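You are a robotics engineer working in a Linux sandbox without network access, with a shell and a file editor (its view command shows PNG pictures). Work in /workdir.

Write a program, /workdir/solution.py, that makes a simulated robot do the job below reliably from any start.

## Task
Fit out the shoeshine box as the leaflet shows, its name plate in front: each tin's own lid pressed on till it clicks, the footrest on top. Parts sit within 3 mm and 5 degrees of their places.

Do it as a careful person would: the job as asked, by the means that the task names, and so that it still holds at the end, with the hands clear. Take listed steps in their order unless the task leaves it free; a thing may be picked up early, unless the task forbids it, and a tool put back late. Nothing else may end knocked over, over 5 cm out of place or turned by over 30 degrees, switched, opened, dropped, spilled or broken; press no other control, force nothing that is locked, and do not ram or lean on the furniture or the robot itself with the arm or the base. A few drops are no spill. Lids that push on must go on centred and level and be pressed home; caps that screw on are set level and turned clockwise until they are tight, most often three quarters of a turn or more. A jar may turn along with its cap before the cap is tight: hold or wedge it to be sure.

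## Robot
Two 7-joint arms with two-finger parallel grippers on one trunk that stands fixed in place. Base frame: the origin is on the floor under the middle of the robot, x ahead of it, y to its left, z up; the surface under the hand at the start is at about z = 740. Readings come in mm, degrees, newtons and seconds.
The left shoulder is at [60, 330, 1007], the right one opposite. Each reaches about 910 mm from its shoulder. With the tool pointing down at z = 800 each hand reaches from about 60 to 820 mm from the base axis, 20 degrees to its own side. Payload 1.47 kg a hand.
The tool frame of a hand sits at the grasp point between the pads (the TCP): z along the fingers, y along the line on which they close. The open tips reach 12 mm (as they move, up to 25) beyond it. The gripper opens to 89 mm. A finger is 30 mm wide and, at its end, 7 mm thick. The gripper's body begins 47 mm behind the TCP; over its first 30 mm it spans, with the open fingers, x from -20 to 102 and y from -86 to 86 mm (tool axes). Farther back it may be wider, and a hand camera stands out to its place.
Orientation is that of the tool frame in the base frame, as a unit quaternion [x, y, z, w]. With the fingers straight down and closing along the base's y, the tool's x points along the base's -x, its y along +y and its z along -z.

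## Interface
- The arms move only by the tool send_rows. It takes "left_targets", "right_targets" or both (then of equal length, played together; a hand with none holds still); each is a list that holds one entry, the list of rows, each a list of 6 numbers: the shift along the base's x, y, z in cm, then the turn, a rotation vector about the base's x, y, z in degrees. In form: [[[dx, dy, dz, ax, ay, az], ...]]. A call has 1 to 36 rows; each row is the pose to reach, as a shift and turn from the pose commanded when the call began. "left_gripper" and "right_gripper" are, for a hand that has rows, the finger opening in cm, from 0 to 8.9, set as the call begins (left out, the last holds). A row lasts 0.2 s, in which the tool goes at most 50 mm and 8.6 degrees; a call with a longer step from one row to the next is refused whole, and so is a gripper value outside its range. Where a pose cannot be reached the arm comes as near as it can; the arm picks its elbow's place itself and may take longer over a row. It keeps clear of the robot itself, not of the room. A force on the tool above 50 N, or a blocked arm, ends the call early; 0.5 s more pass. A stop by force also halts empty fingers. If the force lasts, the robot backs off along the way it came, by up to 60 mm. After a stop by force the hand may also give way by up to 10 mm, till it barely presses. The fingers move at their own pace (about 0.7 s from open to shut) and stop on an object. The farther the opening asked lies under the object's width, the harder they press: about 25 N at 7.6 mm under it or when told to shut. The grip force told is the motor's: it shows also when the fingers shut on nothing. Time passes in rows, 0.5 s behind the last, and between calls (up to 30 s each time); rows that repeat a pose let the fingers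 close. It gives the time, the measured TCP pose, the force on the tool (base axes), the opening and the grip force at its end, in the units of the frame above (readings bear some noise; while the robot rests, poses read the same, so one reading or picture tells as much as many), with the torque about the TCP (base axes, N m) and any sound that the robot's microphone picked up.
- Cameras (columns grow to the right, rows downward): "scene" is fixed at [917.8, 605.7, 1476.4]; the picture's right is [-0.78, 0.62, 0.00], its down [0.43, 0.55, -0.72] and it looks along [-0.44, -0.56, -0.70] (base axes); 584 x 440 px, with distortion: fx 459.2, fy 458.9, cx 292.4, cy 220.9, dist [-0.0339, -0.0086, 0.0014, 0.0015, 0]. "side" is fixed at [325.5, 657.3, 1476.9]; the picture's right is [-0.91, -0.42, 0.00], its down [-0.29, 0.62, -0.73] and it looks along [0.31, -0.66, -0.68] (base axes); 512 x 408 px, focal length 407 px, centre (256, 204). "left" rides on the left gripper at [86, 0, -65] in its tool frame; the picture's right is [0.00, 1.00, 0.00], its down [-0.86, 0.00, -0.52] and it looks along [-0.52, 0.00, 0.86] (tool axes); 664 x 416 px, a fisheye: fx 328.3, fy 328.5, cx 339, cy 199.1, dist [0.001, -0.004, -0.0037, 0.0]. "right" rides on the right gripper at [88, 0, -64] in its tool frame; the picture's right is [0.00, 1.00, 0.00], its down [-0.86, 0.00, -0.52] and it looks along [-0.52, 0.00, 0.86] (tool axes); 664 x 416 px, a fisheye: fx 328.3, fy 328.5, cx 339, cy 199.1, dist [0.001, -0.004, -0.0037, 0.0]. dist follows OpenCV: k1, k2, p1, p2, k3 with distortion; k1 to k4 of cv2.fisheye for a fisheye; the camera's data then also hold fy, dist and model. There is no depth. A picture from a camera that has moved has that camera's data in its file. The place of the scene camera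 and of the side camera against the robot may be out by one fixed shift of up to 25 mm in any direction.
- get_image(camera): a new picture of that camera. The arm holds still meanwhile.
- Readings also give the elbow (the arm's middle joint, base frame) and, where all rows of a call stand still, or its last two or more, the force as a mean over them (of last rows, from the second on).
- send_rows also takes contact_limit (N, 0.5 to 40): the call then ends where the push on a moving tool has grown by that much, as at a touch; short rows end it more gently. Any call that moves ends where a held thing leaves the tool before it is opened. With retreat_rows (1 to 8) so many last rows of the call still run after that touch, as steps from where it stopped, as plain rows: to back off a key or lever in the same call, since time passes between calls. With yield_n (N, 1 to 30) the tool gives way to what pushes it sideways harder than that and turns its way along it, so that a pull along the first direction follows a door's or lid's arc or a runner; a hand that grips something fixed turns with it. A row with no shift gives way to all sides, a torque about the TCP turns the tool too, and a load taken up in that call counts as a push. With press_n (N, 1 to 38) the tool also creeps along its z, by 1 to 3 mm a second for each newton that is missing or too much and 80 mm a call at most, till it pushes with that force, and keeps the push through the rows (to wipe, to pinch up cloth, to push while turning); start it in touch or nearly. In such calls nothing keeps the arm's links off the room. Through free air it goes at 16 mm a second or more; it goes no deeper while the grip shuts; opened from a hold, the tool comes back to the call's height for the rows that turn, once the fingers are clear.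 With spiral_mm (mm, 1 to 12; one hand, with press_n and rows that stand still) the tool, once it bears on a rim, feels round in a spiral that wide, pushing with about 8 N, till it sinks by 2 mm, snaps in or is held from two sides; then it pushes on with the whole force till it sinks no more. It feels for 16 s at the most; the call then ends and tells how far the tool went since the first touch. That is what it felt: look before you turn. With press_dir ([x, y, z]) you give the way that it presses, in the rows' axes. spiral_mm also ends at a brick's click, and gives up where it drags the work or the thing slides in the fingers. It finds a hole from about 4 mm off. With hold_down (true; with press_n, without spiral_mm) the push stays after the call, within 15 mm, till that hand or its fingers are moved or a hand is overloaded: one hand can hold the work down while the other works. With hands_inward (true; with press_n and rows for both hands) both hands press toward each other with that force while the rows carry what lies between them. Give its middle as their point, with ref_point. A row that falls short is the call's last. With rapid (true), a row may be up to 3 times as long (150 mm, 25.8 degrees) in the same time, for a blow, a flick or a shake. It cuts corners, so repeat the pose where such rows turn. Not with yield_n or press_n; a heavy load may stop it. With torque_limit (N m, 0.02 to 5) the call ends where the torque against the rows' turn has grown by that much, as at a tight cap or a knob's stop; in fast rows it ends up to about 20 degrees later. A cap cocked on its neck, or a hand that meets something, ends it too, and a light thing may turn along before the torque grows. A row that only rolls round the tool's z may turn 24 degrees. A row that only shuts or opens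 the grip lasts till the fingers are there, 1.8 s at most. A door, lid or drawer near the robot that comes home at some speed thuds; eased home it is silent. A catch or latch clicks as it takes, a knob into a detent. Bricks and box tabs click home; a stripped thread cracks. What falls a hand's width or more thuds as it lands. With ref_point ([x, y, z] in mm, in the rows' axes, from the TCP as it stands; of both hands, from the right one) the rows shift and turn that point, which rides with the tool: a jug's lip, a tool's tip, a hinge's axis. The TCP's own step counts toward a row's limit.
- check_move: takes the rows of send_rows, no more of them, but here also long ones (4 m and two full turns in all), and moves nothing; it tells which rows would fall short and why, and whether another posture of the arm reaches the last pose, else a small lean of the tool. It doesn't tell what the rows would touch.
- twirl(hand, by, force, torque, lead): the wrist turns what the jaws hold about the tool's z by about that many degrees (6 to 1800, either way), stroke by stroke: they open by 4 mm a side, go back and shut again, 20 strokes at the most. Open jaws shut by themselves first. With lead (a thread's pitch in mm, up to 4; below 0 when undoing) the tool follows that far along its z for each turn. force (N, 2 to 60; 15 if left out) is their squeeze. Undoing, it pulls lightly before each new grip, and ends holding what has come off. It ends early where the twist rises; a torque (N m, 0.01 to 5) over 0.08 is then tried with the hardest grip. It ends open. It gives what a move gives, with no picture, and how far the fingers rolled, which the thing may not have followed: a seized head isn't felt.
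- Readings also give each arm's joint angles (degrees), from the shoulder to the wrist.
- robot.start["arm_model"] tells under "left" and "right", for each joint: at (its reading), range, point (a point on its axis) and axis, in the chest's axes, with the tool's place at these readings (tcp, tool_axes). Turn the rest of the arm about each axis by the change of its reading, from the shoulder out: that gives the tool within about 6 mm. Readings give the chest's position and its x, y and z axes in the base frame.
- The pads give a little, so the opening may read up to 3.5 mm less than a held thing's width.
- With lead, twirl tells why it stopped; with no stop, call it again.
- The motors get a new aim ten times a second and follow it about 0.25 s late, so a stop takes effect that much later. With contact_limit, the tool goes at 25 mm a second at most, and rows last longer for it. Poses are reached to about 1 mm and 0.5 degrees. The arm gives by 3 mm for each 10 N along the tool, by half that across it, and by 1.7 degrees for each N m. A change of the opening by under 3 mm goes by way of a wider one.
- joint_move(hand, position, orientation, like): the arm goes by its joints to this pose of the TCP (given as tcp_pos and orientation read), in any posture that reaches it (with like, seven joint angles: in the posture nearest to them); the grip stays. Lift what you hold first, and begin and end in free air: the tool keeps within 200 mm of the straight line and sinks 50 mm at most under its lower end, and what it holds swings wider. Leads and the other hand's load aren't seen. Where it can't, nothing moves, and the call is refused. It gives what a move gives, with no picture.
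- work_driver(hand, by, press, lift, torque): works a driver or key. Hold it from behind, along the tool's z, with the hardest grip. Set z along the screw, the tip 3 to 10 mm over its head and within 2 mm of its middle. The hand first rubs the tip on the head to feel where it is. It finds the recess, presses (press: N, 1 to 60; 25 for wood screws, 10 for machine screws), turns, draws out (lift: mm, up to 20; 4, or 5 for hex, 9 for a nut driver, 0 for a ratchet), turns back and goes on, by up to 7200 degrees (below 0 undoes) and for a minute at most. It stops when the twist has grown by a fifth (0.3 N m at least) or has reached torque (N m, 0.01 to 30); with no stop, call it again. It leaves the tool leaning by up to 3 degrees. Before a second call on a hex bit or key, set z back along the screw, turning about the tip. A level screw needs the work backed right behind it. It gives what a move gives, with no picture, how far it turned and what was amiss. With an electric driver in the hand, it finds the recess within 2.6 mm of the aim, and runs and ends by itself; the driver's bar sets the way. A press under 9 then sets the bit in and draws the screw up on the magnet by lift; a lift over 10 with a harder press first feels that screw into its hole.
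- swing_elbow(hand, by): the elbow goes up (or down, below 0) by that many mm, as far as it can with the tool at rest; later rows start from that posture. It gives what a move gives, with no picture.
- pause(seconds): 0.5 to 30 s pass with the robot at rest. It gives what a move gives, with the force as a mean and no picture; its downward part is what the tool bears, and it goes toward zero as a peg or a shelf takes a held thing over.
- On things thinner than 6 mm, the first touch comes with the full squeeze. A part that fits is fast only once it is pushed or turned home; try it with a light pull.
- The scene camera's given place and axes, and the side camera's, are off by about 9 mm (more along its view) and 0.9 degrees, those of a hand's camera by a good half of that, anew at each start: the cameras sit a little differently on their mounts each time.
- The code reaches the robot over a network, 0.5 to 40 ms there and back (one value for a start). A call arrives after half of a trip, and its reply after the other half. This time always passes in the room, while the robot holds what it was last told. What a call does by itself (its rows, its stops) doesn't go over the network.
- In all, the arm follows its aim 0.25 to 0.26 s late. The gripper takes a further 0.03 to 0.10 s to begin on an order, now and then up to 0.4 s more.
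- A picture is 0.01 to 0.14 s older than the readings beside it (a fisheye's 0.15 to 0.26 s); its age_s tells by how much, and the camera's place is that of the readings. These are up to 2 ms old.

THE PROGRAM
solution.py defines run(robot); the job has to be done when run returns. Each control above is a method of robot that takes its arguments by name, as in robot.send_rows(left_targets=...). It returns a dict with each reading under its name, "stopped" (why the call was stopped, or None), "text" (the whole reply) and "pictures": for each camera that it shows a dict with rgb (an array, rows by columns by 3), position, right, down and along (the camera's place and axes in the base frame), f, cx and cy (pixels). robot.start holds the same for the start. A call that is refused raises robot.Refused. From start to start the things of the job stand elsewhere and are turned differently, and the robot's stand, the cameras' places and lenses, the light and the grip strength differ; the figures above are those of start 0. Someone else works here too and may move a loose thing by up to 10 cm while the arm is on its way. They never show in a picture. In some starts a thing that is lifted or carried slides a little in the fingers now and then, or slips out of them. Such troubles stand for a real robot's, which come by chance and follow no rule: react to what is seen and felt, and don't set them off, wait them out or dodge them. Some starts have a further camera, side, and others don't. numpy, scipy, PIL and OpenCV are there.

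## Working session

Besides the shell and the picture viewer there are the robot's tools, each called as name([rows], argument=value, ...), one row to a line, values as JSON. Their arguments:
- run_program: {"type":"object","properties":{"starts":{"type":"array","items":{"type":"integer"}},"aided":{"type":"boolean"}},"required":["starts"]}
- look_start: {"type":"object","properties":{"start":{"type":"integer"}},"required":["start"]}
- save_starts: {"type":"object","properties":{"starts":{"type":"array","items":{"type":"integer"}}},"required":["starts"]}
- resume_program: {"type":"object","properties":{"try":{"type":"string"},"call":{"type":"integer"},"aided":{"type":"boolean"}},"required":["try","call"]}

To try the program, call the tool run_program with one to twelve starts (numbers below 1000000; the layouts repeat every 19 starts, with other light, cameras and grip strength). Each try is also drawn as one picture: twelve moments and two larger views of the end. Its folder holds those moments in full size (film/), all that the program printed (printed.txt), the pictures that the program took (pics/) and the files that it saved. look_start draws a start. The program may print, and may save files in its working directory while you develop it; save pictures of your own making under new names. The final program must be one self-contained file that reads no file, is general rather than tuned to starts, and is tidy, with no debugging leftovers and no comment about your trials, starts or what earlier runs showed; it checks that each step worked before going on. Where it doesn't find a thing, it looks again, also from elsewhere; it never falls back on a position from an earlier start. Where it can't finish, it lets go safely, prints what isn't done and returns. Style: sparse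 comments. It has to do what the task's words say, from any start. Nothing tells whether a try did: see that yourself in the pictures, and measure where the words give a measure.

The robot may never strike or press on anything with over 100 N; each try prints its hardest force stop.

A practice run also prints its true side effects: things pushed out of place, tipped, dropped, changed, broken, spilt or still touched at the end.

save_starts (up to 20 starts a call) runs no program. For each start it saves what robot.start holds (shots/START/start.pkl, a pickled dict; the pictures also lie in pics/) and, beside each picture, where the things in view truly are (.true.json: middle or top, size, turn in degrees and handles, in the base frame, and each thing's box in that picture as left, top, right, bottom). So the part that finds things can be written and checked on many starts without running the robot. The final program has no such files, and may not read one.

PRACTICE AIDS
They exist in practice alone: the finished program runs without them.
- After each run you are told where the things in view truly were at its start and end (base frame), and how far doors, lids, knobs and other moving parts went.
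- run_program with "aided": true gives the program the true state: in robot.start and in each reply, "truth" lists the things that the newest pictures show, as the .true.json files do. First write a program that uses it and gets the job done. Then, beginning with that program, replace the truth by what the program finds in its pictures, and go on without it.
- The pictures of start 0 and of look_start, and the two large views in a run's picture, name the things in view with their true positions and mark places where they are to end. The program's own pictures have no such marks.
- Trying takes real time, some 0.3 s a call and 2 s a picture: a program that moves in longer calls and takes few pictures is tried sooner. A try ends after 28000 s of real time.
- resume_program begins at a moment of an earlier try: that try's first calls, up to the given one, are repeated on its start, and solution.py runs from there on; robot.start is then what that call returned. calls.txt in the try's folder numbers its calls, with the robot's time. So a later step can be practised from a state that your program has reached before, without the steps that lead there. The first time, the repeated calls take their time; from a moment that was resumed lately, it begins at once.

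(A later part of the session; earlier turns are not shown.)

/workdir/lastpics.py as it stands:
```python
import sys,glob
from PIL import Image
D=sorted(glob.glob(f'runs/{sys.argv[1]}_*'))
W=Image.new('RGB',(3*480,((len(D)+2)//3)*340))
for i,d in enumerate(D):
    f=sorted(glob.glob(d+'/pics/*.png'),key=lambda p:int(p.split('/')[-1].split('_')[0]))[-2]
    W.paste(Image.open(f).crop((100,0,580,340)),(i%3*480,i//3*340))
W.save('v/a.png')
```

View /workdir/v/a.png

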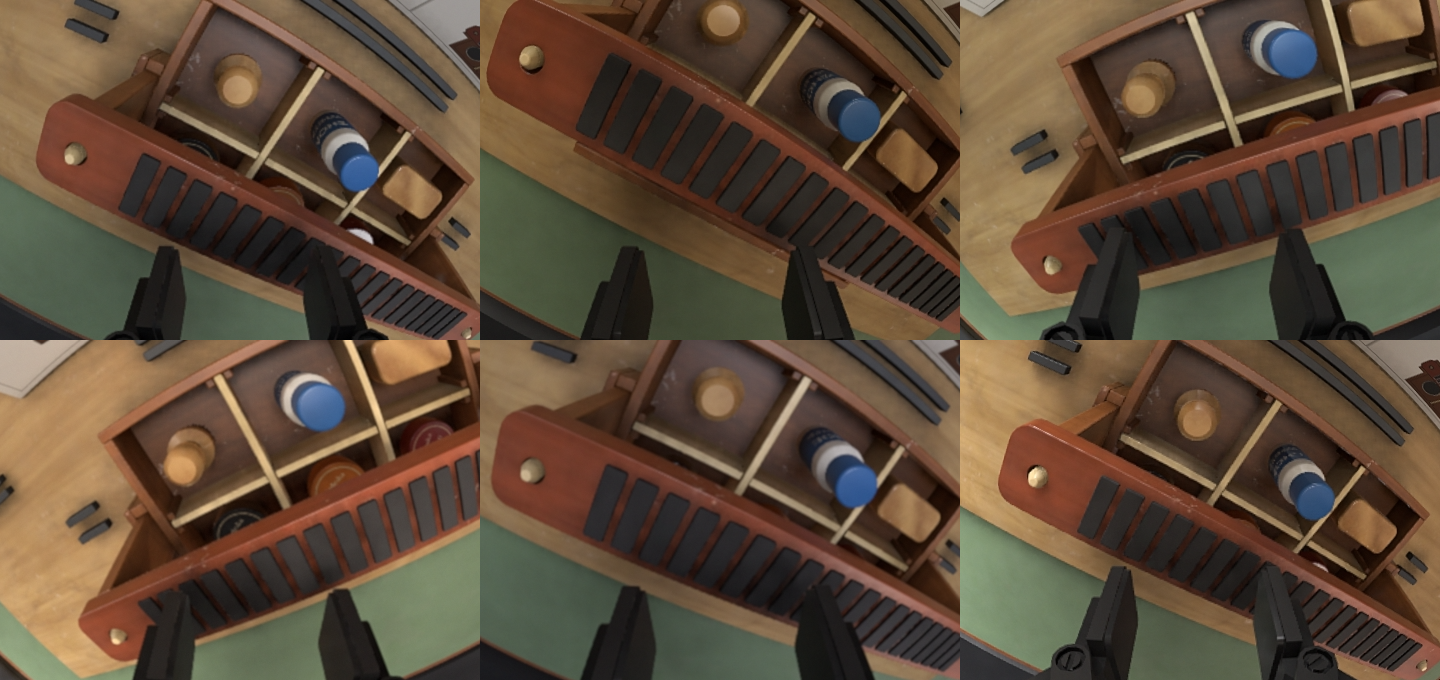

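run_program(starts=[146,147,148,149,150,151])

```text
start 146: the program ran to its end; ended at 1049 s after 603 calls; force stops 0; side effects: none; picture: runs/043_start146/film.png
truly, at the start (base frame, mm): long divider middle [751.0, -167.0, 769.0], turned -90.0 degrees; short divider middle [731.0, 168.0, 769.0], turned -90.0 degrees; footrest post middle [572.0, 58.0, 755.0], turned -25.0 degrees; short divider middle [731.0, -502.0, 769.0], turned -90.0 degrees; footrest post middle [594.0, -612.0, 755.0], turned -16.0 degrees; footrest middle [471.0, -167.0, 757.0], turned -90.0 degrees; small black polish tin middle [521.0, 302.0, 755.0], turned 75.0 degrees; small tan polish tin middle [503.0, 120.0, 759.0], turned 9.0 degrees; small oxblood polish tin middle [501.0, 54.0, 759.0], turned -90.0 degrees; wax dauber middle [662.0, 229.0, 783.0], turned 85.0 degrees; shoe white bottle middle [387.0, 107.0, 786.0], turned -36.0 degrees; small buffing brush middle [485.0, -690.0, 761.0], turned -157.0 degrees; small black polish lid middle [501.0, -470.0, 754.0], turned -90.0 degrees; small tan polish lid middle [501.0, -388.0, 754.0], turned -90.0 degrees; small oxblood polish lid middle [501.0, -552.0, 754.0], turned -90.0 degrees; shoeshine box middle [616.0, -167.0, 774.0], turned -90.0 degrees
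truly, at the end (base frame, mm): long divider middle [616.0, -167.0, 777.0], turned -90.0 degrees; short divider middle [616.0, -122.0, 777.0], turned 0.0 degrees; footrest post middle [616.0, -20.0, 834.0], turned 0.0 degrees; short divider middle [616.0, -212.0, 777.0], turned 0.0 degrees; footrest post middle [616.0, -314.0, 834.0], turned 180.0 degrees; footrest middle [616.0, -166.0, 900.0], turned -90.0 degrees; small tan polish tin middle [573.0, -167.0, 767.0], turned 4.0 degrees; small oxblood polish tin middle [573.0, -256.0, 767.0], turned -55.0 degrees; wax dauber middle [659.0, -77.0, 791.0], turned 65.0 degrees; shoe white bottle middle [659.0, -167.0, 803.0], turned -67.0 degrees; small buffing brush middle [659.0, -257.0, 778.0], turned -90.0 degrees; small black polish lid middle [573.0, -77.0, 775.0], turned -29.0 degrees; small tan polish lid middle [573.0, -167.0, 775.0], turned -42.0 degrees; small oxblood polish lid middle [573.0, -256.0, 775.0], turned -30.0 degrees; shoeshine box middle [616.0, -167.0, 774.0], turned -90.0 degrees
the oxblood lid is no longer where it was
The box is fitted out.

start 147: the program ran to its end; ended at 1023 s after 600 calls; force stops 0; side effects: none; picture: runs/043_start147/film.png
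truly, at the start (base frame, mm): long divider middle [751.0, -117.0, 769.0], turned -90.0 degrees; short divider middle [731.0, 218.0, 769.0], turned -90.0 degrees; footrest post middle [689.0, 282.0, 826.0], turned 60.0 degrees; short divider middle [731.0, -452.0, 769.0], turned -90.0 degrees; footrest post middle [350.0, -235.0, 746.0], turned 21.0 degrees; footrest middle [471.0, -117.0, 757.0], turned -90.0 degrees; small black polish tin middle [482.0, 281.0, 759.0], turned 24.0 degrees; small tan polish tin middle [501.0, 186.0, 759.0], turned -90.0 degrees; small oxblood polish tin middle [501.0, 104.0, 759.0], turned -90.0 degrees; wax dauber middle [632.0, 226.0, 783.0], turned 46.0 degrees; shoe white bottle middle [832.0, 204.0, 795.0], turned -35.0 degrees; small buffing brush middle [589.0, -483.0, 770.0], turned -111.0 degrees; small black polish lid middle [501.0, -420.0, 754.0], turned -90.0 degrees; small tan polish lid middle [521.0, -338.0, 754.0], turned -24.0 degrees; small oxblood polish lid middle [501.0, -502.0, 754.0], turned -90.0 degrees; shoeshine box middle [616.0, -117.0, 774.0], turned -90.0 degrees
truly, at the end (base frame, mm): long divider middle [617.0, -117.0, 777.0], turned -90.0 degrees; short divider middle [617.0, -72.0, 777.0], turned 0.0 degrees; footrest post middle [617.0, 31.0, 834.0], turned -1.0 degrees; short divider middle [617.0, -162.0, 777.0], turned 0.0 degrees; footrest post middle [616.0, -264.0, 834.0], turned 180.0 degrees; footrest middle [618.0, -116.0, 900.0], turned -90.0 degrees; small black polish tin middle [574.0, -26.0, 767.0], turned -9.0 degrees; small tan polish tin middle [573.0, -116.0, 767.0], turned -120.0 degrees; small oxblood polish tin middle [573.0, -206.0, 767.0], turned -91.0 degrees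; wax dauber middle [659.0, -27.0, 791.0], turned -74.0 degrees; shoe white bottle middle [659.0, -117.0, 803.0], turned -75.0 degrees; small buffing brush middle [659.0, -206.0, 778.0], turned -90.0 degrees; small black polish lid middle [574.0, -26.0, 775.0], turned -30.0 degrees; small tan polish lid middle [573.0, -116.0, 775.0], turned 19.0 degrees; small oxblood polish lid middle [573.0, -206.0, 775.0], turned 59.0 degrees
the tan tin is no longer where it was
The box is fitted out.

start 148: the program ran to its end; ended at 1107 s after 650 calls; force stops 0; side effects: none; picture: runs/043_start148/film.png
truly, at the start (base frame, mm): long divider middle [751.0, -167.0, 769.0], turned -90.0 degrees; short divider middle [731.0, 168.0, 769.0], turned -90.0 degrees; footrest post middle [845.0, 94.0, 757.0], turned -137.0 degrees; short divider middle [731.0, -502.0, 769.0], turned -90.0 degrees; footrest post middle [338.0, -403.0, 746.0], turned -16.0 degrees; footrest middle [471.0, -167.0, 757.0], turned -90.0 degrees; small black polish tin middle [494.0, 234.0, 759.0], turned -30.0 degrees; small tan polish tin middle [490.0, 128.0, 759.0], turned -124.0 degrees; small oxblood polish tin middle [501.0, 54.0, 759.0], turned -90.0 degrees; wax dauber middle [810.0, 197.0, 783.0], turned -71.0 degrees; shoe white bottle middle [608.0, 281.0, 795.0], turned 121.0 degrees; small buffing brush middle [587.0, -399.0, 770.0], turned -174.0 degrees; small black polish lid middle [501.0, -470.0, 754.0], turned -90.0 degrees; small tan polish lid middle [501.0, -388.0, 754.0], turned -90.0 degrees; small oxblood polish lid middle [487.0, -598.0, 754.0], turned 99.0 degrees; shoeshine box middle [616.0, -167.0, 774.0], turned -90.0 degrees
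truly, at the end (base frame, mm): long divider middle [617.0, -167.0, 777.0], turned -90.0 degrees; short divider middle [617.0, -123.0, 777.0], turned 0.0 degrees; footrest post middle [616.0, -20.0, 834.0], turned 1.0 degrees; short divider middle [617.0, -213.0, 777.0], turned 0.0 degrees; footrest post middle [617.0, -315.0, 834.0], turned -180.0 degrees; footrest middle [617.0, -167.0, 900.0], turned -90.0 degrees; small black polish tin middle [573.0, -78.0, 767.0], turned -65.0 degrees; small tan polish tin middle [574.0, -168.0, 767.0], turned -121.0 degrees; small oxblood polish tin middle [574.0, -259.0, 767.0], turned -87.0 degrees; wax dauber middle [659.0, -77.0, 791.0], turned -129.0 degrees; shoe white bottle middle [660.0, -168.0, 803.0], turned -4.0 degrees; small buffing brush middle [660.0, -258.0, 778.0], turned -90.0 degrees; small black polish lid middle [573.0, -78.0, 775.0], turned -22.0 degrees; small tan polish lid middle [574.0, -168.0, 775.0], turned -37.0 degrees; small oxblood polish lid middle [574.0, -259.0, 775.0], turned 173.0 degrees; shoeshine box middle [617.0, -167.0, 774.0], turned -90.0 degrees
The box is fitted out.

start 149: the program ran to its end; ended at 1062 s after 632 calls; force stops 0; side effects: none; picture: runs/043_start149/film.png
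truly, at the start (base frame, mm): long divider middle [751.0, -67.0, 769.0], turned -90.0 degrees; short divider middle [731.0, 268.0, 769.0], turned -90.0 degrees; footrest post middle [465.0, 301.0, 755.0], turned 103.0 degrees; short divider middle [731.0, -402.0, 769.0], turned -90.0 degrees; footrest post middle [695.0, -449.0, 755.0], turned 13.0 degrees; footrest middle [471.0, -67.0, 757.0], turned -90.0 degrees; small black polish tin middle [482.0, 367.0, 759.0], turned -118.0 degrees; small tan polish tin middle [501.0, 236.0, 759.0], turned -90.0 degrees; small oxblood polish tin middle [501.0, 154.0, 759.0], turned -90.0 degrees; wax dauber middle [580.0, 277.0, 783.0], turned 78.0 degrees; shoe white bottle middle [812.0, 292.0, 795.0], turned -60.0 degrees; small buffing brush middle [411.0, -527.0, 761.0], turned -82.0 degrees; small black polish lid middle [501.0, -370.0, 754.0], turned -90.0 degrees; small tan polish lid middle [501.0, -288.0, 754.0], turned -90.0 degrees; small oxblood polish lid middle [500.0, -477.0, 754.0], turned 52.0 degrees; shoeshine box middle [616.0, -67.0, 774.0], turned -90.0 degrees
truly, at the end (base frame, mm): long divider middle [617.0, -67.0, 777.0], turned -90.0 degrees; short divider middle [616.0, -23.0, 777.0], turned 0.0 degrees; footrest post middle [617.0, 81.0, 834.0], turned 0.0 degrees; short divider middle [618.0, -112.0, 777.0], turned 0.0 degrees; footrest post middle [618.0, -215.0, 834.0], turned -180.0 degrees; footrest middle [617.0, -67.0, 900.0], turned -90.0 degrees; small black polish tin middle [574.0, 22.0, 767.0], turned -113.0 degrees; small tan polish tin middle [574.0, -69.0, 767.0], turned -122.0 degrees; small oxblood polish tin middle [575.0, -157.0, 767.0], turned -99.0 degrees;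 wax dauber middle [661.0, 24.0, 791.0], turned 63.0 degrees; shoe white bottle middle [662.0, -67.0, 803.0], turned -132.0 degrees; small buffing brush middle [661.0, -157.0, 778.0], turned 91.0 degrees; small black polish lid middle [574.0, 22.0, 775.0], turned -43.0 degrees; small tan polish lid middle [574.0, -69.0, 775.0], turned -55.0 degrees; small oxblood polish lid middle [575.0, -157.0, 775.0], turned 29.0 degrees
The box is fitted out.

start 150: the program ran to its end; ended at 1163 s after 692 calls; force stops 0; side effects: none; picture: runs/043_start150/film.png
truly, at the start (base frame, mm): long divider middle [751.0, 33.0, 769.0], turned -90.0 degrees; short divider middle [731.0, 368.0, 769.0], turned -90.0 degrees; footrest post middle [601.0, 237.0, 826.0], turned 16.0 degrees; short divider middle [731.0, -302.0, 769.0], turned -90.0 degrees; footrest post middle [636.0, -421.0, 754.0], turned 111.0 degrees; footrest middle [471.0, 33.0, 757.0], turned -90.0 degrees; small black polish tin middle [501.0, 418.0, 759.0], turned -90.0 degrees; small tan polish tin middle [501.0, 336.0, 759.0], turned -90.0 degrees; small oxblood polish tin middle [487.0, 263.0, 759.0], turned 127.0 degrees; wax dauber middle [407.0, 330.0, 774.0], turned -83.0 degrees; shoe white bottle middle [826.0, 316.0, 795.0], turned -117.0 degrees; small buffing brush middle [793.0, -378.0, 770.0], turned 74.0 degrees; small black polish lid middle [508.0, -264.0, 754.0], turned 32.0 degrees; small tan polish lid middle [501.0, -188.0, 754.0], turned -90.0 degrees; small oxblood polish lid middle [515.0, -404.0, 754.0], turned -128.0 degrees; shoeshine box middle [616.0, 33.0, 774.0], turned -90.0 degrees
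truly, at the end (base frame, mm): long divider middle [617.0, 34.0, 777.0], turned -90.0 degrees; short divider middle [617.0, 79.0, 777.0], turned 180.0 degrees; footrest post middle [617.0, 181.0, 834.0], turned 0.0 degrees; short divider middle [617.0, -11.0, 777.0], turned 180.0 degrees; footrest post middle [616.0, -114.0, 834.0], turned 180.0 degrees; footrest middle [616.0, 33.0, 900.0], turned -90.0 degrees; small black polish tin middle [573.0, 125.0, 767.0], turned -146.0 degrees; small tan polish tin middle [573.0, 35.0, 767.0], turned -134.0 degrees; small oxblood polish tin middle [574.0, -56.0, 767.0], turned 65.0 degrees; wax dauber middle [661.0, 123.0, 791.0], turned -97.0 degrees; shoe white bottle middle [659.0, 34.0, 803.0], turned -171.0 degrees; small buffing brush middle [660.0, -57.0, 778.0], turned 90.0 degrees; small black polish lid middle [573.0, 125.0, 775.0], turned 68.0 degrees; small tan polish lid middle [573.0, 35.0, 775.0], turned -57.0 degrees; small oxblood polish lid middle [574.0, -56.0, 775.0], turned -70.0 degrees; slat middle [288.0, -782.0, 756.0], turned -90.0 degrees
the tan tin slipped out of the fingers
The box is fitted out.

start 151: the program ran to its end; ended at 1000 s after 592 calls; force stops 0; side effects: none; picture: runs/043_start151/film.png
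truly, at the start (base frame, mm): long divider middle [751.0, -117.0, 769.0], turned -90.0 degrees; short divider middle [731.0, 218.0, 769.0], turned -90.0 degrees; footrest post middle [374.0, -93.0, 746.0], turned -2.0 degrees; short divider middle [731.0, -452.0, 769.0], turned -90.0 degrees; footrest post middle [441.0, -473.0, 755.0], turned -109.0 degrees; footrest middle [471.0, -117.0, 757.0], turned -90.0 degrees; small black polish tin middle [501.0, 268.0, 759.0], turned -90.0 degrees; small tan polish tin middle [501.0, 186.0, 759.0], turned -90.0 degrees; small oxblood polish tin middle [501.0, 104.0, 759.0], turned -90.0 degrees; wax dauber middle [520.0, 415.0, 757.0], turned -145.0 degrees; shoe white bottle middle [652.0, 392.0, 757.0], turned 178.0 degrees; small buffing brush middle [389.0, -314.0, 761.0], turned 110.0 degrees; small black polish lid middle [501.0, -420.0, 754.0], turned -90.0 degrees; small tan polish lid middle [513.0, -343.0, 754.0], turned -170.0 degrees; small oxblood polish lid middle [491.0, -545.0, 754.0], turned 113.0 degrees; shoeshine box middle [616.0, -117.0, 774.0], turned -90.0 degrees
truly, at the end (base frame, mm): long divider middle [617.0, -116.0, 777.0], turned -90.0 degrees; short divider middle [617.0, -71.0, 777.0], turned 0.0 degrees; footrest post middle [616.0, 31.0, 834.0], turned -180.0 degrees; short divider middle [617.0, -161.0, 777.0], turned 0.0 degrees; footrest post middle [618.0, -264.0, 834.0], turned -180.0 degrees; footrest middle [617.0, -117.0, 900.0], turned -90.0 degrees; small black polish tin middle [574.0, -25.0, 767.0], turned -131.0 degrees; small tan polish tin middle [574.0, -116.0, 767.0], turned -112.0 degrees; small oxblood polish tin middle [575.0, -205.0, 767.0], turned -104.0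 degrees; wax dauber middle [660.0, -26.0, 791.0], turned -90.0 degrees; shoe white bottle middle [660.0, -117.0, 803.0], turned 55.0 degrees; small buffing brush middle [660.0, -206.0, 778.0], turned -90.0 degrees; small black polish lid middle [574.0, -25.0, 775.0], turned -31.0 degrees; small tan polish lid middle [574.0, -116.0, 775.0], turned -130.0 degrees; small oxblood polish lid middle [575.0, -205.0, 775.0], turned -136.0 degrees
The box is fitted out.
```

```bash
cd /workdir && python3 - <<'E'
s=open('chk.py').read()
s=s.replace('#MORE','''146:([616,-167,616,-122,616,-20,616,-212,616,-314,616,-166,573,-77,573,-167,573,-256,659,-77,659,-167,659,-257],(616,-167)),
147:([617,-117,617,-72,617,31,617,-162,616,-264,618,-116,574,-26,573,-116,573,-206,659,-27,659,-117,659,-206],(616,-117)),
148:([617,-167,617,-123,616,-20,617,-213,617,-315,617,-167,573,-78,574,-168,574,-259,659,-77,660,-168,660,-258],(616,-167)),
149:([617,-67,616,-23,617,81,618,-112,618,-215,617,-67,574,22,574,-69,575,-157,661,24,662,-67,661,-157],(616,-67)),
150:([617,34,617,79,617,181,617,-11,616,-114,616,33,573,125,573,35,574,-56,661,123,659,34,660,-57],(616,33)),
151:([617,-116,617,-71,616,31,617,-161,618,-264,617,-117,574,-25,574,-116,575,-205,660,-26,660,-117,660,-206],(616,-117)),
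#MORE''')
open('chk.py','w').write(s)
E
python3 chk.py | tail -6; python3 lastpics.py 043; cmp solution.py final_042.py && cmp solution.py runs/043_start151/solution.py && echo same; grep -nE "open\(|truth|pickle|^import|^from|print\(" solution.py; grep -nE "^\s*#" solution.py | cut -c1-130
```

```text
146 box shift 0.2 turn 0.0 | worst 0.9 post+
147 box shift 1.1 turn -0.2 | worst 1.3 dauber
148 box shift 1.0 turn 0.2 | worst 1.4 oxblood
149 box shift 1.2 turn 0.3 | worst 1.8 bottle
150 box shift 0.9 turn -0.2 | worst 1.5 black
151 box shift 1.2 turn 0.4 | worst 1.7 black
same
5:import itertools
6:from collections import Counter
7:from contextlib import suppress
9:import cv2
10:import numpy as np
11:from scipy.ndimage import gaussian_filter
12:from scipy.optimize import linprog
13:from scipy.spatial import KDTree
14:from scipy.spatial.transform import Rotation
2012:            print(trouble)
2016:            print(trouble)
2038:            print(f'Stopped: {trouble}')
2040:    print(f"Not done: {', '.join(undone)}" if undone else 'The box is fitted out.')
34:# ---------------------------------------------------------------- poses
98:# ---------------------------------------------------------------- shapes
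100:# Each material's colour in shade, in plain light and in glare, and how far its hue strays.
267:# ---------------------------------------------------------------- the things of the job
316:# Where a divider's notches lie along it, and at which edge they open.
335:# The ways in which each kind of part can lie; it is set aside in the first.
349:# The leaflet's steps: each part with its place in the box, whose name plate faces along -x.
359:# How far above its seat a part meets what it has to fit into.
368:# ---------------------------------------------------------------- the gripper and its grasps
467:# ---------------------------------------------------------------- pictures
627:# How freely a fit may shift a thing along, and turn it about, three axes.
747:    # A tin on edge mirrors the wood, so there its bands have to tell.
1057:# ---------------------------------------------------------------- an arm
1242:            # The chamfer of a socket leads a post in, given a firmer push.
1289:# ---------------------------------------------------------------- choosing grasps
1308:        # A divider in its rails follows a hand that leans a little, which lengthens the reach.
1455:# ---------------------------------------------------------------- the job
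1457:# Views for the left hand, mirrored for the right: spot from the box's middle, distance, azimuth, pitch.
1464:# The room that is left free round the spot where a part went missing.
1527:    # ------------------------------------------------------------ looking
1669:        # A divider beside its slots has one face just where the other belongs.
1687:            # One view tells distance poorly, and parts slide downward.
1703:    # ------------------------------------------------------------ taking hold
1860:    # ------------------------------------------------------------ putting down
1920:        # A lid that touches down early has brought its tin along, so it is fast.
1926:        # A divider that has caught at one end stands higher than it should.
1961:    # ------------------------------------------------------------ the steps
```

View /workdir/v/a.png

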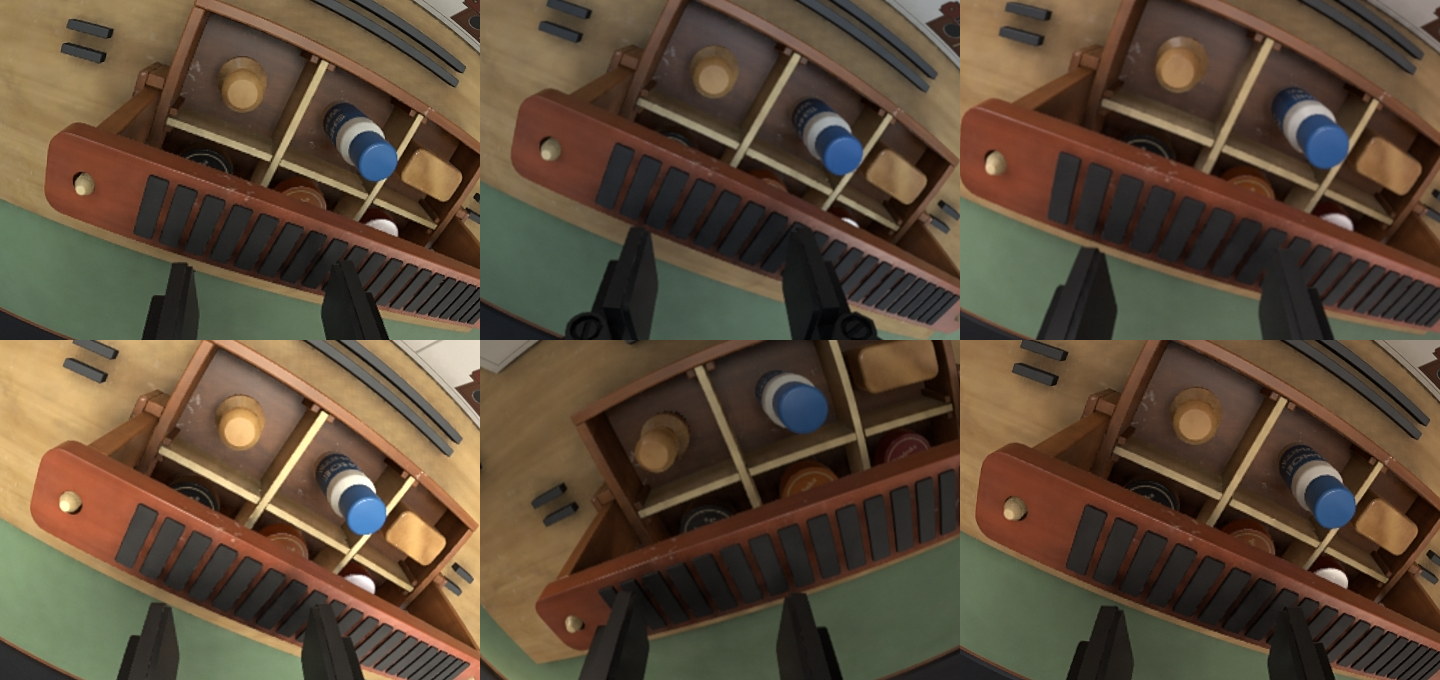

